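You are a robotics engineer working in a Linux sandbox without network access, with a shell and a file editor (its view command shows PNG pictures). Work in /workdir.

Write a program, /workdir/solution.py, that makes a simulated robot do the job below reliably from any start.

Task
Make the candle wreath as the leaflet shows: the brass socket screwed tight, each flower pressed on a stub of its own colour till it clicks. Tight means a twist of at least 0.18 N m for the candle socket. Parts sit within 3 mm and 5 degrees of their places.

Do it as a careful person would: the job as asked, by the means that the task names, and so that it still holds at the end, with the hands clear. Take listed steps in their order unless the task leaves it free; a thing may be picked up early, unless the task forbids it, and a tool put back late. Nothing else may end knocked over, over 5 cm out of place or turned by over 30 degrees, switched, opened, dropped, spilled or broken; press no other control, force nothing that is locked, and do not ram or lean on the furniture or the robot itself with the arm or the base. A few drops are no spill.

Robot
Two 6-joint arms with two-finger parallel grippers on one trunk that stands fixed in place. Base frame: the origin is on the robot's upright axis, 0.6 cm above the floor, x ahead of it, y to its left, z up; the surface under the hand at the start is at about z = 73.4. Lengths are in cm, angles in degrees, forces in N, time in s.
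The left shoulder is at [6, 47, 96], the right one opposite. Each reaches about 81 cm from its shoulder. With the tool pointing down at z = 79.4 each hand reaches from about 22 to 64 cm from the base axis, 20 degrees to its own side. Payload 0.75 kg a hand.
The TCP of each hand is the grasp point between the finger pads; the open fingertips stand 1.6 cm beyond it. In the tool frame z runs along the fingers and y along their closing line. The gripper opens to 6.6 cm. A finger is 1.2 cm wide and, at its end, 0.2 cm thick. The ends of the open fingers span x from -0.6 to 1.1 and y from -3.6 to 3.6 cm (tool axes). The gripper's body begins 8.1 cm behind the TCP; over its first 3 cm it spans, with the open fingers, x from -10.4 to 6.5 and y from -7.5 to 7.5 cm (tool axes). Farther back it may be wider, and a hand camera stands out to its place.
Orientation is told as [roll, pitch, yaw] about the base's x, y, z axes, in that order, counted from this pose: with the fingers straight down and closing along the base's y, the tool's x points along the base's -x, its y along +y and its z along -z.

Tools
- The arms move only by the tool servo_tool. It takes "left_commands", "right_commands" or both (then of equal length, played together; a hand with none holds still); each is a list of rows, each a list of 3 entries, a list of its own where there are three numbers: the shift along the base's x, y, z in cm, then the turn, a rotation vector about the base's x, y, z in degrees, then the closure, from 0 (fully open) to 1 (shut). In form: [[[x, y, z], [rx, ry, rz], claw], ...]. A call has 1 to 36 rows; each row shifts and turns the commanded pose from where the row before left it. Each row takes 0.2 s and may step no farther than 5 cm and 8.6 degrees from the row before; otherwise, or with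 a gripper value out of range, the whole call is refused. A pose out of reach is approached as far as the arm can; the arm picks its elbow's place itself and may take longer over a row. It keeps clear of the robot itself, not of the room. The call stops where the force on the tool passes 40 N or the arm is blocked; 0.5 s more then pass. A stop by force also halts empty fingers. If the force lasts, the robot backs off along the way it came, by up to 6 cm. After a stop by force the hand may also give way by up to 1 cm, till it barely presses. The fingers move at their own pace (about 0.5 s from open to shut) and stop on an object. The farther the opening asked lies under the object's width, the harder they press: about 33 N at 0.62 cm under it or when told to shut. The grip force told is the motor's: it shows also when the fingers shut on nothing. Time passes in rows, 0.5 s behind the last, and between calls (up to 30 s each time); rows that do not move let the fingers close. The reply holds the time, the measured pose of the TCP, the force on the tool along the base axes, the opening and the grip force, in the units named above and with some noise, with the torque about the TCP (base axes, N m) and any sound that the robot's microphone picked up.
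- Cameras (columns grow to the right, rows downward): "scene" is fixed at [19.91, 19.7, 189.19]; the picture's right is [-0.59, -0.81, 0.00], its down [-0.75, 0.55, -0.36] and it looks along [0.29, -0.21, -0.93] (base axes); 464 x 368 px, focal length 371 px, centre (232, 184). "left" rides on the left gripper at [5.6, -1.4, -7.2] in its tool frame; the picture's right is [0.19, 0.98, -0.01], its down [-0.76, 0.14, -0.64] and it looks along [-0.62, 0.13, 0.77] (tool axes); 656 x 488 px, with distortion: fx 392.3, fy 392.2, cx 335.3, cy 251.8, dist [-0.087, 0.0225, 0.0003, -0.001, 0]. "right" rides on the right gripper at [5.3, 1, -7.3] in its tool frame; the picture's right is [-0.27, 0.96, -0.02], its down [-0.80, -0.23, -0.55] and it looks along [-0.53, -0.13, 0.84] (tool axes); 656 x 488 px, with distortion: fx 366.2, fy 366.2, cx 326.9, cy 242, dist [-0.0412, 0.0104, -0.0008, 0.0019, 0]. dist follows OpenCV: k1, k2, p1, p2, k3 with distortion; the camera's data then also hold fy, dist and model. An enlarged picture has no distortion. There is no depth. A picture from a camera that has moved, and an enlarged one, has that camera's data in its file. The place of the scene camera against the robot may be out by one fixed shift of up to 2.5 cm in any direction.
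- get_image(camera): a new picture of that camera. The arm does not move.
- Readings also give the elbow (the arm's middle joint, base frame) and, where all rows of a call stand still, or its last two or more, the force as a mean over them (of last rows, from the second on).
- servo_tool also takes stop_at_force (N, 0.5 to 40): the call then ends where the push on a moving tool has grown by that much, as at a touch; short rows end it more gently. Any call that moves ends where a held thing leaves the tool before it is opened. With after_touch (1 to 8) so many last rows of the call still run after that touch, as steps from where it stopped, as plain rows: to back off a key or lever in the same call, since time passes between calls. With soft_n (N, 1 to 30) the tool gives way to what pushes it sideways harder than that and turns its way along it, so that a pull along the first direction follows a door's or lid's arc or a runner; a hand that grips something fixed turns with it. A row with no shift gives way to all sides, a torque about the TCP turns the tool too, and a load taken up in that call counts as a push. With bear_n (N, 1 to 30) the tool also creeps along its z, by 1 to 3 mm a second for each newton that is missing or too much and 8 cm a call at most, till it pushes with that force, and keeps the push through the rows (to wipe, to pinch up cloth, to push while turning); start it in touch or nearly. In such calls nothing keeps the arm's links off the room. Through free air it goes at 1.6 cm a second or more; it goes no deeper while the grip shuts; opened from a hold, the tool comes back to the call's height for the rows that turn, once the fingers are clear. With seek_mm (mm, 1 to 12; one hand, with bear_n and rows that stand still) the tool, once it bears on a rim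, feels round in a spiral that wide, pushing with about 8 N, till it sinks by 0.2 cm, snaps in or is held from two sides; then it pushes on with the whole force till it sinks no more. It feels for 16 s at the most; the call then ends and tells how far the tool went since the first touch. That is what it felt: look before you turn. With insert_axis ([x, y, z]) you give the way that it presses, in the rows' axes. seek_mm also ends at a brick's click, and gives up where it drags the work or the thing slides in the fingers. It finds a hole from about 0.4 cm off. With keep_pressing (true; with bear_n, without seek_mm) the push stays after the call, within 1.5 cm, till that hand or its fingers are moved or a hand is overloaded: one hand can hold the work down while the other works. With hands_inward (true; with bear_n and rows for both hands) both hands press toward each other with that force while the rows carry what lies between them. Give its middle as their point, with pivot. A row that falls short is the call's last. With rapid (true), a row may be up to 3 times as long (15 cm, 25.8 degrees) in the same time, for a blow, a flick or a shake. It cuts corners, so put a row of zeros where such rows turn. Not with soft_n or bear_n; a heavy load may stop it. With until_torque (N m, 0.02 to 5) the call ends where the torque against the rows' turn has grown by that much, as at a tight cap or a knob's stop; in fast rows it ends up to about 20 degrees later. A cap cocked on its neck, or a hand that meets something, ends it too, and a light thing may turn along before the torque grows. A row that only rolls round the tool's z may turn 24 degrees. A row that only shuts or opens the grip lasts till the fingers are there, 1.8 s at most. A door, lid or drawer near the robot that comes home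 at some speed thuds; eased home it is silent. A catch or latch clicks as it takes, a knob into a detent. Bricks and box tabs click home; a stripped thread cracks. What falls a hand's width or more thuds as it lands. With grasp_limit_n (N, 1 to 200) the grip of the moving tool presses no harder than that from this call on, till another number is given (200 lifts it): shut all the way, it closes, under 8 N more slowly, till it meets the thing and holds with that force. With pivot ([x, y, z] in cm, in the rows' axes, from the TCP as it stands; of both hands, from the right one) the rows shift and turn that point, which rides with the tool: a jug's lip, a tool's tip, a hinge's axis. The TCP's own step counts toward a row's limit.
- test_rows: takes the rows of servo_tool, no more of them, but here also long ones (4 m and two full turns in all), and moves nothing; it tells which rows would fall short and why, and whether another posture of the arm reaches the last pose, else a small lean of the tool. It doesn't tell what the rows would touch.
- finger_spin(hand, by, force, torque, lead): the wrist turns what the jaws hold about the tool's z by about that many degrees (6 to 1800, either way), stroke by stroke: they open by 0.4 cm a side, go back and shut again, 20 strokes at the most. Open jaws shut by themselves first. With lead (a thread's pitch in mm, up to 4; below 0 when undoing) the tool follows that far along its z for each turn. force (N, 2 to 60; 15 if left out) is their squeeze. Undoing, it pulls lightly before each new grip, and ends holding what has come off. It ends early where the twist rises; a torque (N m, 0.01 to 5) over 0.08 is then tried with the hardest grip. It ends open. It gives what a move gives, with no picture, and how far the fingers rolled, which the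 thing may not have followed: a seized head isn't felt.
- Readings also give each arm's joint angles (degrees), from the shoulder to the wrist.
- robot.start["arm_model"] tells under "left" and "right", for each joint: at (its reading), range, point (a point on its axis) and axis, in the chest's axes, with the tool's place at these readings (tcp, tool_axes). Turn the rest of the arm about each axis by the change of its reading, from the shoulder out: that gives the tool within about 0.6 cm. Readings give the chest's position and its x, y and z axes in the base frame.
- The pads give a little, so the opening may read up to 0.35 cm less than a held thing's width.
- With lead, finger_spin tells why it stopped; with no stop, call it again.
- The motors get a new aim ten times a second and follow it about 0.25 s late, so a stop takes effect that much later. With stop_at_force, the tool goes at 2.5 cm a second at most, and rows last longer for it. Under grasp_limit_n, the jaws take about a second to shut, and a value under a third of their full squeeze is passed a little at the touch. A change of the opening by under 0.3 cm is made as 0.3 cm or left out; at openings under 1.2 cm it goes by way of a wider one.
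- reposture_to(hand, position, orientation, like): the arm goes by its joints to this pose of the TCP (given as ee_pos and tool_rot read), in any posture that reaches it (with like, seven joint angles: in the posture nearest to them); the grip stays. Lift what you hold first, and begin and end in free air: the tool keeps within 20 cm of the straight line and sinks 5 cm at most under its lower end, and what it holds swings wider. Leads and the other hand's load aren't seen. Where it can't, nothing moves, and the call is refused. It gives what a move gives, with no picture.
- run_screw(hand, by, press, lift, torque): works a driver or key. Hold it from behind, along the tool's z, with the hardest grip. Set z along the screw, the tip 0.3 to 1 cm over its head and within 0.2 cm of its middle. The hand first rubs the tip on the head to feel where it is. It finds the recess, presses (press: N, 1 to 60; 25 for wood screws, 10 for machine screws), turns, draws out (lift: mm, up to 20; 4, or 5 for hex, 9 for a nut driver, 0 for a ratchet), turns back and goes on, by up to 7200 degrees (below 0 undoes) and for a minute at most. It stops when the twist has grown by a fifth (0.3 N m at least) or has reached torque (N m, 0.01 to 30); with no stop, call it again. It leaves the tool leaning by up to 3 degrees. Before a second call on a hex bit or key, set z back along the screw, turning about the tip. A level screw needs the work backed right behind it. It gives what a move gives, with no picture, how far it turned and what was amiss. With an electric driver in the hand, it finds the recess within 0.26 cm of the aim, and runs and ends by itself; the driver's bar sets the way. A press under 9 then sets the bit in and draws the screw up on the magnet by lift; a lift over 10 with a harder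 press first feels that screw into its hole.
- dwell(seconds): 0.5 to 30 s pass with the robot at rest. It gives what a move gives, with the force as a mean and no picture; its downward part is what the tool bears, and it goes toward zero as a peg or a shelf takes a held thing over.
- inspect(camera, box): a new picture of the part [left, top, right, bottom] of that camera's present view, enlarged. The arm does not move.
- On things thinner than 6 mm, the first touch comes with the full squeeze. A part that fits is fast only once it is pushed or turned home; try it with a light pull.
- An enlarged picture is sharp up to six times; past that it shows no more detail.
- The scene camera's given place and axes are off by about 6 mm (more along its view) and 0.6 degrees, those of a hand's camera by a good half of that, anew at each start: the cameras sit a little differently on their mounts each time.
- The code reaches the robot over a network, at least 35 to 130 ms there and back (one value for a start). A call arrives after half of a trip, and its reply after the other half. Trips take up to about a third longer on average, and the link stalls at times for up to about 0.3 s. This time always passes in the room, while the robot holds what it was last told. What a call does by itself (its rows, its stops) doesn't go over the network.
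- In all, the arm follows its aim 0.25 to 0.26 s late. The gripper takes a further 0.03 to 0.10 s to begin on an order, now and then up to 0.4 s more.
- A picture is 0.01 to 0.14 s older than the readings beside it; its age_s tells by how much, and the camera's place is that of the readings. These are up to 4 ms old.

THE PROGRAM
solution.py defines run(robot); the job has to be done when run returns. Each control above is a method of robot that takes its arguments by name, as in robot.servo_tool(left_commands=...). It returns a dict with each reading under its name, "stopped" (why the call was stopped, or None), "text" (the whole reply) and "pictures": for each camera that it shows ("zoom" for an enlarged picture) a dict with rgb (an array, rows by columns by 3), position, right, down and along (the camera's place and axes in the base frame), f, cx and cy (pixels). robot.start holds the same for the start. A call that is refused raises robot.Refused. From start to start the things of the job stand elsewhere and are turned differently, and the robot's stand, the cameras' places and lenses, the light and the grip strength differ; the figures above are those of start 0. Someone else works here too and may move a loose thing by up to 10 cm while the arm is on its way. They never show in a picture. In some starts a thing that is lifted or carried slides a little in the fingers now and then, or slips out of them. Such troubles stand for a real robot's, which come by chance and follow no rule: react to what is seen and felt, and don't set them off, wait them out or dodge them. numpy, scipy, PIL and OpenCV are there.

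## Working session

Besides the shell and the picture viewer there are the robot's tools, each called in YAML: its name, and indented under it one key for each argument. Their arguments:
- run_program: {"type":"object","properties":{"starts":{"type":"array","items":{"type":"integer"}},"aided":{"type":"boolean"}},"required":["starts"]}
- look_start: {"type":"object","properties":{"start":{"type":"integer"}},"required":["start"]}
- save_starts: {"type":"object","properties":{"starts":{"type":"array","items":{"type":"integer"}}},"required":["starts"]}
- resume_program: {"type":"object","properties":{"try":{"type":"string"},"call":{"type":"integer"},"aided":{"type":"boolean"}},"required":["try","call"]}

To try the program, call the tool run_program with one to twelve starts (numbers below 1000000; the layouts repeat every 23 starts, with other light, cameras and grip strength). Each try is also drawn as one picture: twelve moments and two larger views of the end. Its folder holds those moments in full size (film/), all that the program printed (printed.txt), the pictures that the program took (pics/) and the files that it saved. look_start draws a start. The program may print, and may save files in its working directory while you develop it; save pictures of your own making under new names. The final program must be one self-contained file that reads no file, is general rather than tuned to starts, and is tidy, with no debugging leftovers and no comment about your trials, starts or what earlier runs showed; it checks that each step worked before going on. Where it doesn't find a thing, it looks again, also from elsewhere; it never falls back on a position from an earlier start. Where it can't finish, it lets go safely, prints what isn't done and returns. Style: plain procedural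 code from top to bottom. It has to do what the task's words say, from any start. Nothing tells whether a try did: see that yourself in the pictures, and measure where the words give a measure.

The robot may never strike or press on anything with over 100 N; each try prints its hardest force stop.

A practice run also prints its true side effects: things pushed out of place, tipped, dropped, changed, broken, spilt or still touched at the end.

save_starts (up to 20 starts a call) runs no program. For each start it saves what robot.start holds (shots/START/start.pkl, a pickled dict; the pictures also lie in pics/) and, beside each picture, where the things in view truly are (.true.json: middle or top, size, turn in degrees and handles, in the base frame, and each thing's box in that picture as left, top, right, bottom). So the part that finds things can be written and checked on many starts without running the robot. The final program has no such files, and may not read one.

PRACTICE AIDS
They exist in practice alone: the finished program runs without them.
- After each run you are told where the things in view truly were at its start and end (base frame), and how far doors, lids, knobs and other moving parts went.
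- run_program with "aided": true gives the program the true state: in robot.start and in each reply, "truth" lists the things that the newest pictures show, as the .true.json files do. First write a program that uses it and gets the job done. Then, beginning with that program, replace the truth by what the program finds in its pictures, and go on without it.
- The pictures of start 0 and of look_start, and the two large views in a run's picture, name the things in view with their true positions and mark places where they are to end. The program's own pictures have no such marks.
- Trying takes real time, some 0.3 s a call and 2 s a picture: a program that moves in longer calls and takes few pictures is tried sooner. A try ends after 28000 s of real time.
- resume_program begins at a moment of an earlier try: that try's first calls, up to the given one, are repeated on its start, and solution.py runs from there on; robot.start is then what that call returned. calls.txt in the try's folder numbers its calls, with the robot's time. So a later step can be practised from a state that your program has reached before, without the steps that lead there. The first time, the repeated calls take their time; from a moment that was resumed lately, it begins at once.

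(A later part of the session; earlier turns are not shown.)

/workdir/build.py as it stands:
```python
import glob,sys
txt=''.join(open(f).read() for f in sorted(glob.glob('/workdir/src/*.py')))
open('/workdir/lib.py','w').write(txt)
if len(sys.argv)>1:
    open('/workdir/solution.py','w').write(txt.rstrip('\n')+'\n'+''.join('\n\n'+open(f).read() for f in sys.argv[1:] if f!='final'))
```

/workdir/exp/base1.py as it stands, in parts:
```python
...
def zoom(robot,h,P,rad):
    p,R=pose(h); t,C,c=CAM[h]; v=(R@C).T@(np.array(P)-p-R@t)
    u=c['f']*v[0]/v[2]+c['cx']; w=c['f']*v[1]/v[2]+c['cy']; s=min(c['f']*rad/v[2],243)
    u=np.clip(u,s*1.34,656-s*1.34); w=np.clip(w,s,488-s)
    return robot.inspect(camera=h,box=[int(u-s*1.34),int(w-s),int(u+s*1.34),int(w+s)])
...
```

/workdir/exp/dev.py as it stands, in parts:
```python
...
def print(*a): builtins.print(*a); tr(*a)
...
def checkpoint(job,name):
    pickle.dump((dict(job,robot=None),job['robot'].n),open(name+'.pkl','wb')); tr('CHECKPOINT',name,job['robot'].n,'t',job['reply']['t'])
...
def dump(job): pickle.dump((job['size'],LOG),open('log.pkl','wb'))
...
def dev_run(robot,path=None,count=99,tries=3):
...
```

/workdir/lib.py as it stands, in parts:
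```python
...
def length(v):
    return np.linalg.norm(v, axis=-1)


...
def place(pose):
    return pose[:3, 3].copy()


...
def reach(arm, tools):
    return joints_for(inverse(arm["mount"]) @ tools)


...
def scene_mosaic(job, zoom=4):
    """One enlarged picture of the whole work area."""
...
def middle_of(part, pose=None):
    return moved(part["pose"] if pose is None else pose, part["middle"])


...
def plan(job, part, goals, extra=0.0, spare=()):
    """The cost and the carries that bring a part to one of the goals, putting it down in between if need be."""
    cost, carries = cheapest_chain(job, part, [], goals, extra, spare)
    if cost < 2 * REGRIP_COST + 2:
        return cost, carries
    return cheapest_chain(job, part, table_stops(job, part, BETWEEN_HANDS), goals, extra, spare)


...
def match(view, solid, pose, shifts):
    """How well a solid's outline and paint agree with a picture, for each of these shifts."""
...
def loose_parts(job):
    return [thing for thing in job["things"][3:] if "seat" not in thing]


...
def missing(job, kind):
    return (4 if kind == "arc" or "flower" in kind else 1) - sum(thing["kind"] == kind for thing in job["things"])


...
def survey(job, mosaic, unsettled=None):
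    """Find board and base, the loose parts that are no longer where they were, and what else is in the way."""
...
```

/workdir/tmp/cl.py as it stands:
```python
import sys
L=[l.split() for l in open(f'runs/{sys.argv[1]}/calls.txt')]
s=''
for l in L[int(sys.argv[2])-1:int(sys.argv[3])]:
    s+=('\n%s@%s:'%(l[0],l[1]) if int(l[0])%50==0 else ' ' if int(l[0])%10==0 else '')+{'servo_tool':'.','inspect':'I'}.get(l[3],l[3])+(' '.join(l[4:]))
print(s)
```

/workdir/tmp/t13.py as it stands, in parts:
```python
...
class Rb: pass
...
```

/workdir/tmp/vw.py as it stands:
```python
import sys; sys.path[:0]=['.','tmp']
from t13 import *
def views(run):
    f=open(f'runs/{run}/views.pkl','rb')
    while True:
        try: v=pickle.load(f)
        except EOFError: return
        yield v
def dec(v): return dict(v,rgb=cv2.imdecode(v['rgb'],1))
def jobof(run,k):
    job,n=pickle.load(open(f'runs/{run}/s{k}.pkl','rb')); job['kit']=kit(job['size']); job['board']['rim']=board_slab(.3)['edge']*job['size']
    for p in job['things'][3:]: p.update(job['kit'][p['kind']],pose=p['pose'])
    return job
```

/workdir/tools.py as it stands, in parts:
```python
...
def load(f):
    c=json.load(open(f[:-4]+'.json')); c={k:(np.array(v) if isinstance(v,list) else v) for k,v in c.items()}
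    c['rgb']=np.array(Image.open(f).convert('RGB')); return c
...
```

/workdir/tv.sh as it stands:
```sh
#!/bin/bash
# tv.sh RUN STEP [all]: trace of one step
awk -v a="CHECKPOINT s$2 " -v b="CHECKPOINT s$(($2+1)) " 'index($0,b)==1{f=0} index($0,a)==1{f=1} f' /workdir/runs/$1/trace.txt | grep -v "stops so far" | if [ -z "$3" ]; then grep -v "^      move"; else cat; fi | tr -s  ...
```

View /workdir/tmp/a.png

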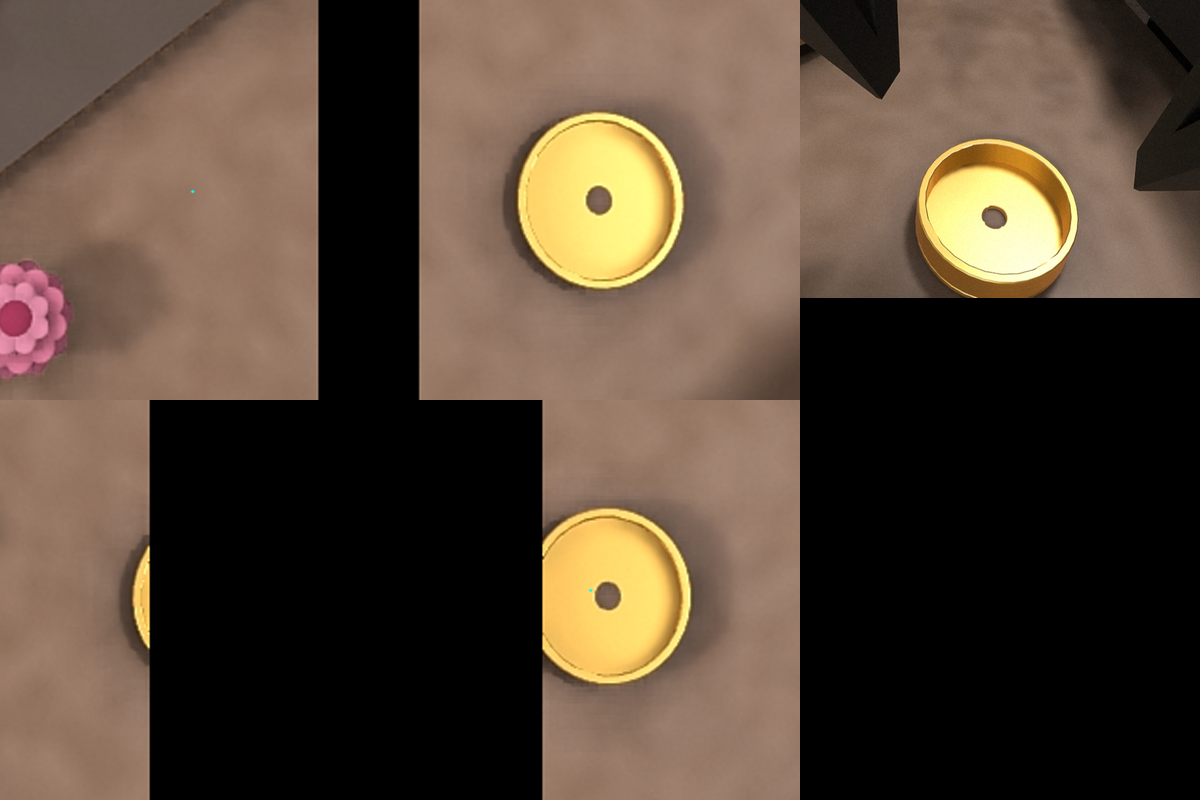

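```bash
cd /workdir && python3 tmp/cl.py 048_start231 60 1217; cat exp/dev.py exp/trace.py exp/full.py
```

```text
 IIIIIII.I. I.....I.I. .......I.I ..........
100@200.5:.I.I.I.... .I..II.... ....II..II .....II... .II...II..
150@260.6:I.I.....I. .II....... ..II..II.. ......II.. ....II....
200@323.6:.......II. .......... II........ ...II..... ......II..
250@426.2:.......... .......... ......II.. .......... ..........
300@497.4:...II.II.. IIIIIIIIII IIIII.I.I. ....I..II. .......II.
350@551.1:.....II... II..I.I... ..I.I..... ......I.I. ....I..II.
400@631.8:......II.. ...II...II ..I.I..... I.I....... ..I.I.....
450@702.2:.....I.I.. ...IIIIIII IIIIIIII.I .I.....I.. II......II
500@771.3:......II.. .II..I.... .IIIIIIIII IIIIII.I.I .....I.I..
550@842.9:........I. I.....I..I I......II. .....II... II..I.I...
600@908.5:..I..II... ....II.... ..II..I.I. ....I..II. .......II.
650@976.3:......II.. I.I.....I. .II....... ..II...... II..I.I...
700@1048.4:..I..II... ....II.... ..II..I.I. ....I..II. ......II..
750@1117.9:II.....II. ......II.. I.I.....I. .II....... II......II
800@1187.4:..I.I..... I..II..... ....II.... ..II..I.I. ....I.I...
850@1261.7:.......I.I .....I..II ........II ........II ..I.I.....
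900@1328.8:.....I.I.I .....I.I.. .......III IIIIIIIIII II.I.I....
950@1391.3:.I.I...... ..I.IIIIII IIIIIIIII. I.I.....I. I.........
1000@1454.4:IIIIIIIIII IIIII.I.I. ....I.I... .......I.I .....I..II
1050@1515.6:......II.. II.....II. .II......I I..II..... ..II..II..
1100@1560.5:.II..I..I. ....I..II. ......II.. II........ .II......I
1150@1613.7:I...II..I. I.....I.I. ........I. .I.....I.. II.II.....
1200@1686.5:..II..II.. .II.....
import pickle,time,os,traceback,builtins
np.set_printoptions(precision=2,suppress=True,linewidth=200)
LOG=[]; T0=time.time(); TRACE=open('trace.txt','w',buffering=1)
def tr(*a): builtins.print(*a,file=TRACE)
def print(*a): builtins.print(*a); tr(*a)
class Counted:
    def __init__(s,r,n=0): s.r=r; s.n=n; s.start=r.start; s.Refused=r.Refused
    def __getattr__(s,k):
        def f(**a):
            if time.time()-T0>LIMIT: raise KeyboardInterrupt
            s.n+=1; r=getattr(s.r,k)(**a)
            for l in r['text'].split('\n'):
                if (k not in('inspect','get_image') or l.startswith('heard')) and not l.startswith(('t:','left_','right_','chest','left joints','right joints','truth','stops so far')): tr('      #%d'%s.n,l[:200])
            return r
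        return f
def checkpoint(job,name):
    pickle.dump((dict(job,robot=None),job['robot'].n),open(name+'.pkl','wb')); tr('CHECKPOINT',name,job['robot'].n,'t',job['reply']['t'])
def restore(robot,path):
    job,n=pickle.load(open(path,'rb')); job['robot']=Counted(robot,n)
    if 'left_ee_pos' in robot.start: take_readings(job,robot.start)
    job['kit']=kit(job['size']); job['board']['rim']=board_slab(.3)['edge']*job['size']
    for p in job['things'][3:]: p.update(job['kit'][p['kind']],pose=p['pose'])
    return job
def note(label,view,*things):
    LOG.append((label,dict(view,rgb=cv2.imencode('.jpg',view['rgb'],[1,96])[1]),[(t['kind'],t['pose'].copy()) for t in things]))
def dump(job): pickle.dump((job['size'],LOG),open('log.pkl','wb'))
LIMIT=20000
def dev_run(robot,path=None,count=99,tries=3):
    job=restore(robot,path) if path else new_job(Counted(robot))
    try:
        if not path:
            job['steps']=prepare(job)
            tr('size %.3f found %d'%(job['size'],len(loose_parts(job))),'calls',job['robot'].n,'%.0fs cpu %.0f'%(time.time()-T0,time.process_time()))
        steps=job['steps']; globals()['ATTEMPTS']=tries; out=[]; fails=0
        while steps and count:
            count-=1; checkpoint(job,'s%d'%(17-len(steps))); n=job['robot'].n; st=steps[0]; tr('STEP',st['kind'])
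            try:
                do_step(job,st); tr('RESULT',st['kind'],np.array(misfit(job,st['part'],st['seat']))); out.append('%s%d'%(st['kind'][:2],job['robot'].n-n))
            except Trouble as e:
                print('FAILED',17-len(steps),e); fails+=1; finish(job); survey(job,scene_mosaic(job))
                if fails>3: break
            steps.pop(0)
        checkpoint(job,'s%d'%(17-len(steps))); finish(job); print(' '.join(out))
    except BaseException: print(traceback.format_exc()[-700:])
    finally: dump(job); import resource; print('%.0fs cpu %.0f mem %d'%(time.time()-T0,time.process_time(),resource.getrusage(0).ru_maxrss/1000))
def traced():
    G=globals(); _move,_refit,_push,_watch,_jaws=move,refit,push,watch,work_jaws
    def tmove(job,arm,goal,step=1.0,learn=0.7):
        z=arm['tool'][2,3]; r=_move(job,arm,goal,step,learn); tr('      move%s z%.2f'%(' ' if learn else '*',goal[2,3]),moved(arm['tool'],PAD)-moved(goal,PAD),turn_vector(arm['tool']@inverse(goal)).round(1),arm['force'].round(1)); return r
    def trefit(job,part,views,spread,frame=None,reach=0.5,**k):
        P=part['pose']; sh=_refit(job,part,views,spread,frame,reach,**k); fr=shift(place(P)) if frame is None else frame
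        tr('    fit[%d]'%len(LOG),part['kind'],untwist(inverse(fr)@part['pose']@inverse(P)@fr),sh,'at',moved(inverse(job['base']['pose']),place(part['pose'])),'tilt %.1f'%angle_between(part['pose'][:3,2],Z),'w',[a['width'] for a in job['arms'] if a['load']])
        for v in views:
            if id(v['rgb'])==SEEN.get('ids',{}).get(id(v['rgb']),(0,))[0]: LOG[SEEN['ids'][id(v['rgb'])][1]][2][0]=(part['kind'],part['pose'].copy())
            else:
                SEEN['ids']=dict(list(SEEN.get('ids',{}).items())[-3:]); SEEN['ids'][id(v['rgb'])]=(id(v['rgb']),len(LOG),v['rgb']); note('#%d'%job['robot'].n,v,part,job['base'])
        return sh
    def tpush(job,arm,goal,point,force,**o):
        r=_push(job,arm,goal,point,force,**o); tr('      push %.0f'%force,'z%.2f'%arm['tool'][2,3],place(arm['tool'])-place(goal),turn_vector(arm['tool']@inverse(goal)).round(1),arm['force'].round(1),'q5 %.0f tw %.2f'%(arm['q'][5],arm['twist'])); return r
    def twatch(job,*a,**k):
        B=job['base']['pose']; SCORES.clear()
        try: V=_watch(job,*a,**k)
        except Trouble: tr('    base #%d lost'%job['robot'].n,np.array(SCORES)); raise
        tr('    base #%d'%job['robot'].n,np.array(SCORES),untwist(inverse(B)@job['base']['pose'])[[0,1,5]],[moved(v['pose']@inverse(x['tool']@x['eye']),a[0])-a[0] for v,x in zip(V,[x for x in job['arms'] if at_work(x)])]); return V
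    _picture,_shown=picture,shown
    def tpicture(job,arm,box):
        v=_picture(job,arm,box)
        if 'kit' in job and arm: pickle.dump((job['robot'].n,arm['hand'],dict(v,rgb=cv2.imencode('.jpg',v['rgb'],[1,97])[1]),[(t['kind'],t['pose'],{k:t[k] for k in('seat','finished') if k in t}) for t in job['things']],[dict({k:a[k] for k in('q','width','tool','grip','claw')},load=[i for i,t in enumerate(job['things']) if t is a['load']]) for a in job['arms']]),VIEWS); VIEWS.flush()
        return v
    def tshown(view,solid,pose,detail=10):
        s=_shown(view,solid,pose,detail); SCORES.append(s); return s
    G.update(picture=tpicture,shown=tshown)
    def named(name):
        f=G[name]
        def g(job,*a,**k):
            tr('  #%d %s'%(job['robot'].n,name),*[x.get('hand') or x.get('kind') or '%s wide %.1f'%(x['arm']['hand'],x['wide']) for x in a if isinstance(x,dict) and 'rgb' not in x]); r=f(job,*a,**k)
            if name in('grasp','bring_over','take_post'): arm=a[1]['arm'] if name=='grasp' else a[0]; tr('    q',arm['q'].round(0),'lean %.0f w %.2f'%(angle_between(arm['tool'][:3,2],-Z),arm['width']),r)
            return r
        G[name]=g
    for name in 'grasp put_down bring_over take_post enter press_home screw_down check draw_nearer survey unload set_aside open_hand second_look'.split(): named(name)
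    def tjaws(job,arm,width,force=200):
        tw=arm['twist']; _jaws(job,arm,width,force); tr('      jaws',arm['width'],'tw before',tw)
    G.update(work_jaws=tjaws,move=tmove,refit=trefit,push=tpush,watch=twatch)
SEEN={}; SCORES=[]; VIEWS=open('views.pkl','wb')
traced()
LIMIT=10000
def run(robot): dev_run(robot,tries=8)
```

```bash
cd /workdir && for f in runs/0{27,37,38,39,40,41,44,45,46}_start*/trace.txt; do awk -v f=$f '/^STEP/{s=$0} /^  #[0-9]+ [a-z_]+/{l=$2" "$3} /passed its limit/{match($0,/limit at [0-9]+ N/); match($0,/#[0-9]+ stopped in row [0-9]+/); a=substr($0,RSTART,RLENGTH); match($0,/limit at [0-9]+ N/); print substr(f,6,14),s,l,a,substr($0,RSTART+9,RLENGTH-9), "prev:", substr(p,7,60)} {p=$0}' $f; done | tr -s ' ' | cut -c1-170; sed -n 236,305p runs/048_start231/calls.txt | awk '{printf "%s:%.1f ", $1, $2-p; p=$2}'
```

```text
027_start25/tr STEP arc open_hand left #451 stopped in row 3 40 N prev: move* z78.10 [ 0.21 -0.16 0.61] [-0.4 -0.7 -0.2] [ 1.7 -1.1
038_start74/tr STEP yellow flower enter left #1552 stopped in row 3 40 N prev: move z83.89 [ 0.69 -0.54 1.33] [-1. -1.7 0. ] [ 1.8 -1.2
038_start74/tr STEP yellow flower enter left #1562 stopped in row 4 40 N prev: move z83.28 [ 0.68 -0.11 1.67] [-1.3 -2. 0.4] [-7. 5.3
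038_start77/tr STEP pink flower grasp pink #1536 stopped in row 4 45 N prev: move z78.02 [ 0.63 -0.3 1.39] [-1.4 -0.5 -0.3] [-1.6 5.9
038_start77/tr STEP pink flower grasp pink #1537 stopped in row 5 40 N prev: move z77.12 [ 0.88 -0.69 2.28] [-2.2 -1.5 -0.8] [-0.1 0.8
040_start21/tr STEP chimney grasp chimney #1362 stopped in row 7 42 N prev: t[242] chimney [-0.22 -0.39 0.27 -0.06 -0.04 0. ] [0.74] 
040_start21/tr STEP chimney grasp chimney #1364 stopped in row 4 47 N prev: t[243] chimney [ 0.03 -0.02 0.01 -0.1 -0.11 0. ] [0.71 0
040_start21/tr STEP chimney grasp chimney #1365 stopped in row 4 40 N prev: move z80.40 [ 1.48 -0.83 4.98] [ 2. -3.3 -3.2] [-1.3 0.1
044_start105/t bring_over left #381 stopped in row 3 40 N prev: move z79.20 [ 0.14 -0.03 0.75] [-0.7 0.2 1. ] [-0.9 3.7
044_start105/t bring_over left #383 stopped in row 2 43 N prev: move z78.25 [ 0.02 -0.21 0.64] [-0.6 0.5 0.6] [-2.1 0.5
044_start128/t bring_over left #191 stopped in row 3 40 N prev: move z78.64 [ 0.66 -0.28 0.51] [-0.5 -1.3 -0.2] [ 2.3 -1.3
046_start121/t STEP socket open_hand left #211 stopped in row 10 52 N prev: push 11 z80.91 [ 0.04 0.02 -0.02] [0.3 0.3 0.2] [ 1.9 -2.5 
236:399.2 237:1.2 238:1.1 239:1.6 240:3.1 241:3.2 242:3.1 243:0.7 244:1.0 245:1.2 246:0.0 247:0.0 248:2.7 249:7.2 250:0.9 251:1.2 252:2.1 253:3.2 254:3.2 255:3.2 256:1.7 257:1.0 258:1.7 259:1.2 260:1.3 261:1.1 262:1.2 263:1.1 264:1.2 265:1.1 266:1.2 267:1.1 268:1.1 269:1.2 270:1.1 271:1.2 272:1.2 273:0.7 274:1.1 275:1.0 276:0.0 277:0.1 278:2.6 279:7.8 280:0.9 281:1.0 282:1.1 283:2.0 284:1.1 285:1.2 286:1.1 287:1.2 288:1.1 289:1.2 290:1.1 291:1.3 292:1.2 293:1.1 294:1.2 295:1.1 296:1.2 297:1.1 298:1.2 299:1.1 300:0.8 301:1.1 302:1.2 303:0.0 304:0.1 305:4.4 
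```

```bash
cd /workdir && cat > exp/say.py <<'E'
def run(robot):
    print("\n".join(l for l in robot.start["text"].splitlines() if not l.startswith(("chest", "right_e", "right_t", "right_j", "right_g", "right_f", "left_elbow"))))
E
cp exp/say.py solution.py
```

```text
(no output)
```

resume_program:
  try: "048_start231"
  call: 257

```text
start 231: the program ran to its end; ended at 442 s after 0 calls; force stops 1, the hardest at 80 N; side effects: wreath socket is still touched; picture: runs/049_start231/film.png
truly, at the start (base frame, cm): leafy arc middle [77.5, 39.7, 76.8], turned 103.0 degrees; leafy arc middle [74.2, 22.3, 76.8], turned -48.0 degrees; leafy arc middle [69.0, -11.7, 76.8], turned -46.0 degrees; leafy arc middle [70.7, -34.1, 76.8], turned 9.0 degrees; brass drip ring middle [36.4, 25.5, 75.3], turned -32.0 degrees; battery candle middle [44.9, 0.9, 78.6], turned -93.0 degrees; clear chimney middle [47.2, -33.5, 80.9], turned 58.0 degrees; purple bow middle [60.1, 50.3, 76.4], turned -80.0 degrees; pink silk flower middle [51.8, 44.2, 77.3], turned 20.0 degrees; yellow silk flower middle [59.5, 27.0, 77.3], turned 175.0 degrees; pink silk flower middle [47.7, 22.5, 76.2], turned 173.0 degrees; yellow silk flower middle [48.3, -8.7, 77.3], turned -46.0 degrees; pink silk flower middle [52.9, -21.0, 77.3], turned 162.0 degrees; yellow silk flower middle [57.5, -38.7, 76.2], turned 171.0 degrees; pink silk flower middle [72.7, 52.2, 76.2], turned -10.0 degrees; yellow silk flower middle [44.9, -28.1, 77.3], turned 56.0 degrees
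truly, at the end (base frame, cm): leafy arc middle [77.5, 39.7, 76.8], turned 103.0 degrees; leafy arc middle [74.2, 22.3, 76.8], turned -48.0 degrees; leafy arc middle [69.0, -11.7, 76.8], turned -46.0 degrees; leafy arc middle [70.7, -34.1, 76.8], turned 9.0 degrees; brass drip ring middle [51.6, 14.3, 78.0], turned -35.0 degrees; battery candle middle [44.9, 0.9, 78.6], turned -93.0 degrees; clear chimney middle [47.2, -33.5, 80.9], turned 58.0 degrees; purple bow middle [60.1, 50.3, 76.4], turned -80.0 degrees; pink silk flower middle [51.8, 44.2, 77.3], turned 20.0 degrees; yellow silk flower middle [59.5, 27.0, 77.3], turned 175.0 degrees; pink silk flower middle [28.3, 33.1, 76.2], turned 180.0 degrees; yellow silk flower middle [48.2, -8.7, 77.3], turned -46.0 degrees; pink silk flower middle [52.9, -21.0, 77.3], turned 162.0 degrees; yellow silk flower middle [57.5, -38.7, 76.2], turned 171.0 degrees; pink silk flower middle [72.7, 52.2, 76.2], turned -10.0 degrees; yellow silk flower middle [44.9, -28.1, 77.3], turned 56.0 degrees
t: 441.8
left_ee_pos: [51.51, 14.22, 81.12]
left_tool_rot: [2.1, -1.7, -150.6]
left_contact_force: [-2.7, 1.6, 3.7]
left_moment: [0.06, -0.16, -0.09]
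left_gripper_width: 3.06
left_finger_force: 26.7
left_joint angles: [34.9, 51.1, 0.0, 56.6, 2.6, 71.2, -116.5]
right_contact_force: [0.2, 1.1, 0.6]
right_moment: [0.01, -0.04, -0.01]
left joints allow a turn about the tool's z of: [60.0, -290.0]
stops so far: 1, the hardest at 80 N
stopped in row 2 (left hand): the force on the tool passed its limit at 80 N (the readings are from after the stop); the commanded pose is now the measured one
```

resume_program:
  try: "048_start231"
  call: 256

```text
start 231: the program ran to its end; ended at 441 s after 0 calls; force stops 0; side effects: wreath socket is still touched; picture: runs/050_start231/film.png
truly, at the start (base frame, cm): leafy arc middle [77.5, 39.7, 76.8], turned 103.0 degrees; leafy arc middle [74.2, 22.3, 76.8], turned -48.0 degrees; leafy arc middle [69.0, -11.7, 76.8], turned -46.0 degrees; leafy arc middle [70.7, -34.1, 76.8], turned 9.0 degrees; brass drip ring middle [36.4, 25.5, 75.3], turned -32.0 degrees; battery candle middle [44.9, 0.9, 78.6], turned -93.0 degrees; clear chimney middle [47.2, -33.5, 80.9], turned 58.0 degrees; purple bow middle [60.1, 50.3, 76.4], turned -80.0 degrees; pink silk flower middle [51.8, 44.2, 77.3], turned 20.0 degrees; yellow silk flower middle [59.5, 27.0, 77.3], turned 175.0 degrees; pink silk flower middle [47.7, 22.5, 76.2], turned 173.0 degrees; yellow silk flower middle [48.3, -8.7, 77.3], turned -46.0 degrees; pink silk flower middle [52.9, -21.0, 77.3], turned 162.0 degrees; yellow silk flower middle [57.5, -38.7, 76.2], turned 171.0 degrees; pink silk flower middle [72.7, 52.2, 76.2], turned -10.0 degrees; yellow silk flower middle [44.9, -28.1, 77.3], turned 56.0 degrees
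truly, at the end (base frame, cm): leafy arc middle [77.5, 39.7, 76.8], turned 103.0 degrees; leafy arc middle [74.2, 22.3, 76.8], turned -48.0 degrees; leafy arc middle [69.0, -11.7, 76.8], turned -46.0 degrees; leafy arc middle [70.7, -34.1, 76.8], turned 9.0 degrees; brass drip ring middle [51.6, 14.4, 78.0], turned -39.0 degrees; battery candle middle [44.9, 0.9, 78.6], turned -93.0 degrees; clear chimney middle [47.2, -33.5, 80.9], turned 58.0 degrees; purple bow middle [60.1, 50.3, 76.4], turned -80.0 degrees; pink silk flower middle [51.8, 44.2, 77.3], turned 20.0 degrees; yellow silk flower middle [59.5, 27.0, 77.3], turned 175.0 degrees; pink silk flower middle [28.3, 33.1, 76.2], turned 180.0 degrees; yellow silk flower middle [48.2, -8.7, 77.3], turned -46.0 degrees; pink silk flower middle [52.9, -21.0, 77.3], turned 162.0 degrees; yellow silk flower middle [57.5, -38.7, 76.2], turned 171.0 degrees; pink silk flower middle [72.7, 52.2, 76.2], turned -10.0 degrees; yellow silk flower middle [44.9, -28.1, 77.3], turned 56.0 degrees
t: 440.8
left_ee_pos: [51.52, 14.24, 81.0]
left_tool_rot: [2.4, -1.8, -149.2]
left_contact_force: [-3.3, 2.1, 14.0]
left_mean force: [-3.91, 3.12, 14.19]
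left_moment: [-0.01, 0.13, 0.25]
left_gripper_width: 3.06
left_finger_force: 27.2
left_joint angles: [34.8, 50.9, 0.0, 57.2, 2.7, 70.4, -115.2]
right_contact_force: [-0.4, -0.6, -0.3]
right_mean force: [0.32, -0.2, 0.23]
right_moment: [0.0, 0.0, -0.02]
left joints allow a turn about the tool's z of: [50.0, -290.0]
```

resume_program:
  try: "048_start231"
  call: 255

```text
start 231: the program ran to its end; ended at 439 s after 0 calls; force stops 0; side effects: wreath socket is still touched; picture: runs/051_start231/film.png
truly, at the start (base frame, cm): leafy arc middle [77.5, 39.7, 76.8], turned 103.0 degrees; leafy arc middle [74.2, 22.3, 76.8], turned -48.0 degrees; leafy arc middle [69.0, -11.7, 76.8], turned -46.0 degrees; leafy arc middle [70.7, -34.1, 76.8], turned 9.0 degrees; brass drip ring middle [36.4, 25.5, 75.3], turned -32.0 degrees; battery candle middle [44.9, 0.9, 78.6], turned -93.0 degrees; clear chimney middle [47.2, -33.5, 80.9], turned 58.0 degrees; purple bow middle [60.1, 50.3, 76.4], turned -80.0 degrees; pink silk flower middle [51.8, 44.2, 77.3], turned 20.0 degrees; yellow silk flower middle [59.5, 27.0, 77.3], turned 175.0 degrees; pink silk flower middle [47.7, 22.5, 76.2], turned 173.0 degrees; yellow silk flower middle [48.3, -8.7, 77.3], turned -46.0 degrees; pink silk flower middle [52.9, -21.0, 77.3], turned 162.0 degrees; yellow silk flower middle [57.5, -38.7, 76.2], turned 171.0 degrees; pink silk flower middle [72.7, 52.2, 76.2], turned -10.0 degrees; yellow silk flower middle [44.9, -28.1, 77.3], turned 56.0 degrees
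truly, at the end (base frame, cm): leafy arc middle [77.5, 39.7, 76.8], turned 103.0 degrees; leafy arc middle [74.2, 22.3, 76.8], turned -48.0 degrees; leafy arc middle [69.0, -11.7, 76.8], turned -46.0 degrees; leafy arc middle [70.7, -34.1, 76.8], turned 9.0 degrees; brass drip ring middle [51.6, 14.4, 78.0], turned -39.0 degrees; battery candle middle [44.9, 0.9, 78.6], turned -93.0 degrees; clear chimney middle [47.2, -33.5, 80.9], turned 58.0 degrees; purple bow middle [60.1, 50.3, 76.4], turned -80.0 degrees; pink silk flower middle [51.8, 44.2, 77.3], turned 20.0 degrees; yellow silk flower middle [59.5, 27.0, 77.3], turned 175.0 degrees; pink silk flower middle [28.3, 33.1, 76.2], turned 180.0 degrees; yellow silk flower middle [48.2, -8.7, 77.3], turned -46.0 degrees; pink silk flower middle [52.9, -21.0, 77.3], turned 162.0 degrees; yellow silk flower middle [57.5, -38.7, 76.2], turned 171.0 degrees; pink silk flower middle [72.7, 52.2, 76.2], turned -10.0 degrees; yellow silk flower middle [44.9, -28.1, 77.3], turned 56.0 degrees
t: 439.1
left_ee_pos: [51.52, 14.26, 81.02]
left_tool_rot: [2.5, -1.9, -149.0]
left_contact_force: [-0.4, -0.3, 5.1]
left_mean force: [-5.63, 3.88, 16.38]
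left_moment: [0.1, 0.11, 0.03]
left_gripper_width: 3.06
left_finger_force: 27.2
left_joint angles: [34.8, 50.9, 0.0, 57.3, 2.9, 70.4, -115.2]
right_contact_force: [-0.4, -0.6, -0.3]
right_mean force: [-2.31, -4.19, 1.2]
right_moment: [0.0, 0.0, -0.02]
left joints allow a turn about the tool's z of: [60.0, -290.0]
stopped in row 13 (left hand): the torque grew by the amount asked; the commanded pose is now the measured one
```

```bash
cd /workdir && cat > solution.py <<'E'
def run(robot):
    for k in range(14):
        r = robot.servo_tool(left_commands=[[[0, 0, 0], [0, 0, -0.7], 1]] + [[[0, 0, 0], [0, 0, 0], 1]] * 2)
        print(r["left_ee_pos"], r["left_tool_rot"], r["left_contact_force"], r["left_moment"], r["left_gripper_width"], (r["stopped"] or "")[:60])
E
```

```text
(no output)
```

resume_program:
  try: "048_start231"
  call: 256

```text
start 231: the program ran to its end; ended at 457 s after 14 calls; force stops 0; side effects: wreath socket is still touched; picture: runs/052_start231/film.png
truly, at the start (base frame, cm): leafy arc middle [77.5, 39.7, 76.8], turned 103.0 degrees; leafy arc middle [74.2, 22.3, 76.8], turned -48.0 degrees; leafy arc middle [69.0, -11.7, 76.8], turned -46.0 degrees; leafy arc middle [70.7, -34.1, 76.8], turned 9.0 degrees; brass drip ring middle [36.4, 25.5, 75.3], turned -32.0 degrees; battery candle middle [44.9, 0.9, 78.6], turned -93.0 degrees; clear chimney middle [47.2, -33.5, 80.9], turned 58.0 degrees; purple bow middle [60.1, 50.3, 76.4], turned -80.0 degrees; pink silk flower middle [51.8, 44.2, 77.3], turned 20.0 degrees; yellow silk flower middle [59.5, 27.0, 77.3], turned 175.0 degrees; pink silk flower middle [47.7, 22.5, 76.2], turned 173.0 degrees; yellow silk flower middle [48.3, -8.7, 77.3],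 turned -46.0 degrees; pink silk flower middle [52.9, -21.0, 77.3], turned 162.0 degrees; yellow silk flower middle [57.5, -38.7, 76.2], turned 171.0 degrees; pink silk flower middle [72.7, 52.2, 76.2], turned -10.0 degrees; yellow silk flower middle [44.9, -28.1, 77.3], turned 56.0 degrees
truly, at the end (base frame, cm): leafy arc middle [77.5, 39.7, 76.8], turned 103.0 degrees; leafy arc middle [74.2, 22.3, 76.8], turned -48.0 degrees; leafy arc middle [69.0, -11.7, 76.8], turned -46.0 degrees; leafy arc middle [70.7, -34.1, 76.8], turned 9.0 degrees; brass drip ring middle [51.7, 14.3, 77.9], turned -40.0 degrees; battery candle middle [44.9, 0.9, 78.6], turned -93.0 degrees; clear chimney middle [47.2, -33.5, 80.9], turned 58.0 degrees; purple bow middle [60.1, 50.3, 76.4], turned -80.0 degrees; pink silk flower middle [51.8, 44.2, 77.3], turned 20.0 degrees; yellow silk flower middle [59.5, 27.0, 77.3], turned 175.0 degrees; yellow silk flower middle [48.2, -8.7, 77.3], turned -46.0 degrees; pink silk flower middle [52.9, -21.0, 77.3], turned 162.0 degrees; yellow silk flower middle [57.5, -38.7, 76.2], turned 171.0 degrees; pink silk flower middle [72.7, 52.2, 76.2], turned -10.0 degrees; yellow silk flower middle [44.9, -28.1, 77.3], turned 56.0 degrees; candle socket middle [51.6, 14.3, 79.3], turned -19.0 degrees
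[51.53, 14.23, 81.0] [2.1, -1.9, -149.8] [-1.7, 1.3, 14.8] [-0.21, 0.14, 0.28] 3.06 
[51.53, 14.23, 80.99] [2.0, -2.0, -150.4] [-10.1, 6.9, 14.4] [-0.37, -0.21, 0.34] 3.06 
[51.54, 14.23, 80.99] [1.9, -2.0, -150.7] [-9.4, 5.9, 13.6] [-0.43, -0.18, 0.29] 3.06 
[51.54, 14.22, 80.99] [1.9, -2.0, -151.4] [-8.2, 5.6, 13.6] [-0.44, -0.25, 0.31] 3.06 
[51.54, 14.23, 81.0] [2.0, -1.7, -152.2] [-8.5, 5.4, 12.8] [-0.4, -0.24, 0.34] 3.06 
[51.54, 14.23, 81.0] [2.0, -1.7, -152.5] [-5.7, 5.0, 13.6] [-0.34, -0.11, 0.4] 3.06 
[51.54, 14.23, 81.0] [2.0, -1.7, -153.1] [-5.6, 3.2, 13.8] [-0.32, -0.09, 0.43] 3.06 
[51.54, 14.23, 81.0] [2.0, -1.7, -153.6] [-5.6, 3.9, 12.6] [-0.37, -0.09, 0.44] 3.06 
[51.54, 14.23, 81.0] [2.1, -1.7, -154.4] [-3.3, 2.7, 12.2] [-0.27, -0.05, 0.44] 3.06 
[51.54, 14.23, 81.0] [2.1, -1.7, -154.6] [-5.7, 4.1, 13.7] [-0.24, -0.07, 0.48] 3.06 
[51.54, 14.23, 81.0] [2.1, -1.6, -155.4] [-6.9, 5.1, 13.3] [-0.21, -0.11, 0.53] 3.06 
[51.54, 14.23, 81.0] [2.1, -1.6, -155.7] [-5.5, 4.6, 13.5] [-0.13, -0.07, 0.54] 3.06 
[51.55, 14.24, 81.0] [2.1, -1.5, -156.7] [-6.4, 4.9, 12.3] [-0.17, -0.11, 0.56] 3.06 
[51.56, 14.24, 81.0] [2.1, -1.5, -157.2] [-5.7, 3.3, 12.9] [-0.13, -0.06, 0.51] 3.08
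```

```bash
cd /workdir && cp tmp/final_047.py solution.py; n=$(grep -n "slipped" runs/046_start119/trace.txt | head -1 | cut -d: -f1); sed -n "$((n-12)),$((n+3))p" runs/046_start119/trace.txt | cut -c1-200; grep -c slipped runs/0{27,37,40,42,46,47,48}_*/printed.txt | grep -v ":0"; grep -h slipped runs/0{27,37,40,42,46,47,48}_*/printed.txt | sort | uniq -c; python3 tmp/cl.py 047_start214 100 330;  python3 tmp/cl.py 047_start218 100 330
```

```text
    fit[14] socket [-0.01  0.01  0.07  0.03  0.06 -0.  ] [0.88 0.84] at [ 9.78 28.72 -1.5 ] tilt 0.5 w []
      move  z80.83 [0.07 0.05 0.18] [-0.2 -0.2 -0. ] [-6.2  4.4  1.5]
      move  z79.94 [0.03 0.   0.03] [-0.1 -0.1 -0. ] [-5.9  3.4  2.2]
      move  z79.34 [-0.01  0.04 -0.15] [ 0.1  0.3 -0. ] [-9.6  5.7  0.6]
      jaws 2.9 tw before 0.02
    q [-32.  61.  42.   0.  71.  -3.] lean 7 w 2.90 True
      move  z82.20 [-0.19  0.02 -0.77] [0.2 0.3 0.1] [ 1.3 -1.4 -6. ]
    fit[15] socket [-0.1   0.02 -0.03 -0.06 -0.11  0.01] [0.73] at [ 9.67 28.71  0.78] tilt 0.8 w [2.9]
    fit[16] socket [-0.    0.    0.    0.    0.01 -0.  ] [0.73] at [ 9.67 28.71  0.77] tilt 0.8 w [2.9]
  #128 put_down left
  #128 bring_over left
      #129 stopped in row 4 (left hand): the held thing left the tool; the commanded pose is now the measured one
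Trying again: the socket has slipped out of the fingers
  #129 open_hand left
      jaws 0.0 tw before 0.02
  #148 survey
runs/027_start29/printed.txt:1
runs/037_start28/printed.txt:1
runs/040_start20/printed.txt:1
runs/040_start21/printed.txt:1
runs/042_start100/printed.txt:1
runs/042_start104/printed.txt:1
runs/046_start119/printed.txt:1
runs/047_start214/printed.txt:1
runs/047_start218/printed.txt:1
      3 Trying again: the arc has slipped out of the fingers
      1 Trying again: the pink flower has slipped out of the fingers
      5 Trying again: the socket has slipped out of the fingers

100@200.6:..I.I..... I..II..... .II...II.. .II..I.I.. .......III
150@267.4:IIIIIIIII. I..I.I.... .I..II.... ...II..II. .......II.
200@341.4:.....II... ........II .......... .II....... ....II....
250@440.9:.......II. .......... .......... .II.II..II IIIIIIIIII
300@517.5:.I..I.I... ..I..II... ...II..... .

100@201.9:.I.....I.. II........ II....II.. .II..I.I.. ...I.....I
150@267.8:IIIIIIIIII III.I.I... ..I..II... ........II .....II...
200@327.9:........II .......... .II....... ....II.... .......II.
250@434.2:.......... II........ .......... .........I I.II..IIII
300@509.4:IIIIIIIIII .I.I.....I ..II...... .
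```

```bash
cd /workdir && cat > exp/stuck.py <<'E'
LIMIT=900; _make_room=make_room; COUNT=[0]
def make_room(job,part,goals,extra,depth):
    COUNT[0]+=1; job['stuck']=(part,goals,extra); checkpoint(job,'s%d'%(90+COUNT[0])); print('make_room',part['kind'],middle_of(part),part['pose'][2,2])
    if COUNT[0]==3: raise KeyboardInterrupt
    return _make_room(job,part,goals,extra,depth)
def run(robot): dev_run(robot,count=1,tries=2)
E
python3 build.py exp/dev.py exp/trace.py exp/stuck.py
```

```text
(no output)
```

run_program:
  starts: [251]

```text
start 251: the program ran to its end; ended at 274 s after 154 calls; force stops 0; side effects: none; picture: runs/053_start251/film.png
truly, at the start (base frame, cm): leafy arc middle [68.9, 35.8, 75.1], turned 86.0 degrees; leafy arc middle [64.4, 15.9, 75.1], turned 122.0 degrees; leafy arc middle [63.9, -22.9, 75.1], turned 122.0 degrees; leafy arc middle [67.9, -35.1, 75.1], turned 117.0 degrees; brass drip ring middle [42.9, 17.4, 74.7], turned -56.0 degrees; battery candle middle [38.3, -9.1, 76.8], turned -41.0 degrees; clear chimney middle [46.4, -38.0, 79.0], turned 170.0 degrees; purple bow middle [55.7, 44.3, 75.2], turned -66.0 degrees; pink silk flower middle [36.8, 33.3, 74.5], turned 170.0 degrees; yellow silk flower middle [63.7, -40.2, 75.6], turned 109.0 degrees; pink silk flower middle [50.6, 36.4, 75.6], turned -9.0 degrees; yellow silk flower middle [39.9, -29.5, 74.5], turned 177.0 degrees; pink silk flower middle [72.7, 23.8, 74.5], turned 154.0 degrees; yellow silk flower middle [38.6, -16.3, 74.5], turned -155.0 degrees; pink silk flower middle [61.7, 42.5, 74.5], turned -79.0 degrees; yellow silk flower middle [46.0, -28.5, 75.6], turned 134.0 degrees
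truly, at the end (base frame, cm): leafy arc middle [68.9, 35.8, 75.1], turned 86.0 degrees; leafy arc middle [64.4, 15.9, 75.1], turned 122.0 degrees; leafy arc middle [63.9, -22.9, 75.1], turned 122.0 degrees; leafy arc middle [67.9, -35.1, 75.1], turned 117.0 degrees; brass drip ring middle [43.9, 7.1, 76.2], turned -55.0 degrees; battery candle middle [38.3, -9.1, 76.8], turned -41.0 degrees; clear chimney middle [46.4, -38.0, 79.0], turned 170.0 degrees; purple bow middle [55.7, 44.3, 75.2], turned -66.0 degrees; pink silk flower middle [36.8, 33.3, 74.5], turned 170.0 degrees; yellow silk flower middle [63.7, -40.2, 75.6], turned 109.0 degrees; pink silk flower middle [50.6, 36.4, 75.6], turned -9.0 degrees; yellow silk flower middle [39.9, -29.5, 74.5], turned 177.0 degrees; pink silk flower middle [72.7, 23.8, 74.5], turned 154.0 degrees; yellow silk flower middle [38.6, -16.3, 74.5], turned -155.0 degrees; pink silk flower middle [61.7, 42.5, 74.5], turned -79.0 degrees; yellow silk flower middle [46.0, -28.5, 75.6], turned 134.0 degrees
ri88
457s cpu 93 mem 320
```

```bash
cd /workdir && cp tmp/final_047.py solution.py; ./tv.sh 053_start251 0 | cut -c1-160 | head -50; cat tmp/t13.py | head -20
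```

```text
CHECKPOINT s0 64 t 107.3
STEP ring
 #64 set_aside ring
 #64 grasp ring left wide 6.6
 fit[0] ring [.05 -.07 -.01 -.41 .11 0.] [.91] at [-12.47 21.03 -1.45] tilt .4
 fit[1] ring [-.01 -0. .01 .07 .01 -0.] [.91 .91] at [-12.48 21.03 -1.44] tilt .4
 jaws 5.22 tw before -.02
 q [-39. 45. 80. 0. 62. 5.] lean 7 w 5.22 True
 fit[2] ring [-.02 .01 -.05 .07 .47 .01] [.8] at [-12.6 21.07 1.37] tilt .7 w [5.22]
 fit[3] ring [0. -0. -0. -.02 0. -0.] [.8] at [-12.6 21.07 1.37] tilt .7 w [5.22]
 #74 put_down left
 #74 bring_over left
 q [-42. 23. 118. 0. 45. 3.] lean 6 w 5.22 None
 fit[3] ring [-0. 0. 0. .03 .16 0.] [.85] at [-23.91 28.43 .94] tilt .6 w [5.22]
 fit[4] ring [0. 0. -0. .01 -0. 0.] [.85] at [-23.91 28.43 .94] tilt .6 w [5.22]
 #80 open_hand left
 jaws 6.59 tw before -.04
 #83 grasp base right wide 5.0
 fit[4] base [.07 .02 .12 .01 .06 .05] [.75] at [0. -0. 0.] tilt .1
 fit[5] base [-0. -.01 .01 -0. .07 0.] [.75 .75] at [-0. -0. 0.] tilt .1
 jaws 2.94 tw before -.04
 q [52. 55. 58. -14. 59. 56.] lean 15 w 2.94 True
 #96 open_hand right
 jaws 5.06 tw before -.36
 base #100 [.79 .79] [.16 -.1 -.63] [[.06 -.01 -.07]]
 #100 grasp base left wide 5.0
 fit[6] base [-.05 -.01 .06 -0. .15 -.1] [.79] at [-0. -0. 0.] tilt .2
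 fit[7] base [-.01 -0. .03 -.01 .04 -.01] [.79 .75] at [0. 0. 0.] tilt .2
 jaws 2.94 tw before -.03
 q [-54. 43. 81. 0. 56. -54.] lean 0 w 2.94 True
 #112 open_hand left
 jaws 5.06 tw before -.23
 base #116 [.8 .8] [.02 -.01 -.21] [[.02 0.  -.06]]
 #116 grasp ring left wide 6.6
 fit[8] ring [.06 .01 -.08 0. .08 -0.] [.88] at [-12.38 18.04 -2.46] tilt .3
 fit[9] ring [.01 -.01 .01 .19 .17 -0.] [.88 .88] at [-12.38 18.03 -2.45] tilt .3
 jaws 5.22 tw before .0
 q [-41. 25. 123. -1. 31. 5.] lean 1 w 5.22 True
 fit[10] ring [-0. .01 -.06 .05 .43 -0.] [.84] at [-12.24 17.9 .79] tilt .2 w [5.22]
 fit[11] ring [0. 0. -0. .03 0. -0.] [.84] at [-12.24 17.9 .79] tilt .2 w [5.22]
 #126 bring_over left
 q [-46. 50. 61. -0. 69. -2.] lean 0 w 5.22 None
 #127 take_post right ring
 q [69. 28. 108. -88. 25. 67.] lean 48 w 5.06 None
 base #130 [.72 .68 .72 .68] [-.01 0. -.15] [[.03 .04 -.06] [.04 .02 -.07]]
 fit[11] ring [-.06 .07 -.06 .63 .41 -.01] [.78 .69] at [-.25 .35 2.11] tilt 1.0 w [5.22]
 fit[13] ring [0. 0. -0. .02 .01 -0.] [.78 .69] at [-.25 .35 2.11] tilt 1.0 w [5.22]
 #130 enter left ring
 base #141 [.69 .7 .69 .7] [-0. .02 -.02] [[.02 .04 -.08] [.04 .02 -.07]]
 fit[13] ring [.01 -.01 .02 .01 -.01 -0.] [.79 .7] at [-.08 .04 .84] tilt .3 w [5.22]
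import sys; sys.path[:0]=['.']
from tools import *; import lib as L; from lib import *
import pickle,time
np.set_printoptions(precision=3,suppress=True,linewidth=200)
class Rb: pass
def views(s):
    job=pickle.load(open(f'tmp/job{s}.pkl','rb')); rb=job['robot']=Rb(); V=[]
    for l in pickle.load(open(f'runs/010_start{s}/log.pkl','rb')):
        if 'pic' not in l: continue
        take_readings(job,l['r']); arm=job['arms'][l['h']=='right']; rb.inspect=lambda **k:{'pictures':{'zoom':l['pic']}}
        V.append(look(job,arm))
    return job,V
def c0(v): return dict(rgb=v['rgb'],position=v['pose'][:3,3],right=v['pose'][:3,0],down=v['pose'][:3,1],along=v['pose'][:3,2],f=v['f'],cx=v['c'][0]+.5,cy=v['c'][1]+.5)
if __name__=='__main__':
  ims=[]
  for s in (1,4):
    job,V=views(s); B=job['base']['pose']; k=job['size']
    m=as_view(pickle.load(open(f'runs/009_start{s}/mosaic.pkl','rb')))
    T=B
    for r in (2,1,.4): T,sh,_=fit(job['base']['solid'],T,[m],[2,2,2,.6,.6,.6],reach=r)
```

```bash
cd /workdir && cat > tmp/t81.py <<'E'
import sys,glob,os; sys.path[:0]=['.','tmp']
from vw import *
run='048_start251'
calls=[int(l.split()[0]) for l in open(f'runs/{run}/calls.txt') if 'inspect' in l]
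fs=sorted(glob.glob(f'runs/{run}/pics/*zoom.png'),key=lambda f:int(os.path.basename(f).split('_')[0]))
m=dict(zip(calls,fs))
def state(first):
    job=jobof('053_start251',0); j1=jobof('053_start251',1); job['base']['pose']=j1['base']['pose']
    rb=job['robot']=Rb(); it=iter(range(first,first+15))
    rb.inspect=lambda **k:{'pictures':{'zoom':load(m[next(it)])},'text':''}
    L.look_around=lambda job,places: print('look_around',places,[k for k in job['kit'] if missing(job,k)])
    survey(job,scene_mosaic(job)); return job
if __name__=='__main__':
  for first in (106,128):
    job=state(first)
    ring=[p for p in loose_parts(job) if p['kind']=='ring'][0]; print(place(ring['pose']),ring['pose'][2,2],ring['score'],'base',place(job['base']['pose']),len(job['clutter']),length(job['clutter']-place(ring['pose'])).min())
    st=job['steps'][0]; goals=[(job['base']['pose']@st['seat'],st['lift'],0)]
    for spare in ([],[p for p in loose_parts(job) if p is not ring]):
        t=time.time(); c,cs=plan(job,ring,goals,0.0,spare); print(c,[(x['arm']['hand'],reach(x['arm'],ring['pose']@x['grip']).round()) for x in cs],time.time()-t)
    job['robot']=None; pickle.dump(job,open(f'tmp/stuck{first}.pkl','wb'))
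E
python3 build.py; python3 tmp/t81.py
```

```text
look_around [] []
[26.068 21.864 73.227] 0.9973366550566037 0.7160028795292906 base [44.219  7.282 75.483] 469 46.737087627793485
8.67264963912534 [('left', array([-49.,  26., 122.,  -7.,  38.,   2.]))] 2.4792652130126953
8.67264963912534 [('left', array([-49.,  26., 122.,  -7.,  38.,   2.]))] 2.510293960571289
look_around [] []
[28.47  24.851 74.301] -0.9999999991646222 0.9965272511464451 base [44.22   7.282 75.483] 459 42.93751451624083
inf [] 20.032198905944824
36.1846577624194 [('left', array([-32.,  41., 103., -20.,  71., -19.])), ('left', array([-22.,  30., 133., -80.,  46., -25.]))] 19.869832754135132
```

```bash
cd /workdir && cat > tmp/t82.py <<'E'
import sys,glob,os,re; sys.path[:0]=['.','tmp']
from vw import *
for f in sorted(glob.glob('runs/0[234]*/trace.txt')):
    run=f.split('/')[1]
    if run[:3] in('038','041','039','044','045') or not os.path.exists(f'runs/{run}/views.pkl'): continue
    T=open(f).read().split('\n'); ev=[]
    for i,l in enumerate(T):
        m=re.match(r'Trying again: the (.*) is not where it was',l)
        if m and m[1]!='base':
            n=[re.search(r'#(\d+)',x) for x in T[i:i+8]]; n=[int(x[1]) for x in n if x]
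            if n: ev.append((n[0],m[1]))
    if not ev: continue
    V=[(v[0],v[3]) for v in views(run)]
    for n,k in ev:
        a=[v for v in V if v[0]<=n-0 and v[0]<n+1][-1:] ; b=[v for v in V if v[0]>n][:1]
        a=[v for v in V if v[0]<=n][-1][1]; b=[v for v in V if v[0]>n+16]
        if not b: continue
        b=[v for v in V if v[0]>n][0][1]
        A=[place(t[1]) for t in a if t[0]==k]; B=[place(t[1]) for t in b if t[0]==k]
        g=[p for p in A if all(length(p-q)>.5 for q in B)]; h=[q for q in B if all(length(p-q)>.5 for p in A)]
        print(run,k,np.round(g,1).tolist(),'->',np.round(h,1).tolist())
E
python3 tmp/t82.py
```

```text
025_start10 arc [[68.8, 51.0, 75.1]] -> [[71.2, 56.6, 74.0]]
026_start2 bow [[50.5, 27.5, 76.2]] -> [[51.4, 21.6, 76.0]]
026_start24 arc [[30.8, -4.1, 74.7]] -> [[31.5, 2.3, 74.6]]
026_start24 pink flower [] -> []
026_start24 pink flower [] -> []
026_start8 arc [[26.4, -3.5, 73.6]] -> [[30.6, 2.9, 73.6]]
026_start9 arc [[63.8, -31.0, 74.5]] -> [[59.8, -36.1, 74.5]]
026_start9 pink flower [] -> []
027_start23 arc [[68.0, 40.9, 74.3]] -> [[73.1, 36.9, 73.5]]
027_start23 pink flower [] -> []
027_start23 yellow flower [] -> []
027_start25 pink flower [] -> []
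027_start25 yellow flower [] -> []
027_start25 yellow flower [] -> []
027_start26 pink flower [] -> []
027_start26 pink flower [] -> []
027_start33 arc [[57.6, -16.0, 75.0]] -> []
027_start33 arc [[57.6, -16.0, 75.0]] -> []
027_start33 arc [[56.5, -14.9, 74.8]] -> []
037_start28 pink flower [[20.3, 10.3, 74.8]] -> []
037_start28 pink flower [[20.7, 9.5, 75.1]] -> []
037_start47 bow [[31.7, -7.2, 75.4]] -> [[26.5, -11.2, 75.3]]
040_start17 ring [[39.7, 29.0, 74.2]] -> [[34.0, 24.5, 73.7]]
040_start19 ring [[48.6, 18.9, 74.9]] -> [[52.0, 27.0, 74.9]]
040_start20 bow [[28.6, -4.0, 74.2]] -> [[31.3, -10.7, 74.7]]
040_start22 ring [[30.4, 19.4, 74.4]] -> [[24.2, 21.6, 74.5]]
046_start111 arc [[27.9, -4.1, 74.0]] -> [[33.7, -6.6, 73.9]]
046_start114 ring [[30.5, 19.5, 74.4]] -> [[27.8, 25.0, 74.4]]
046_start116 arc [[30.4, -10.2, 74.7]] -> [[31.6, -15.2, 74.7]]
```

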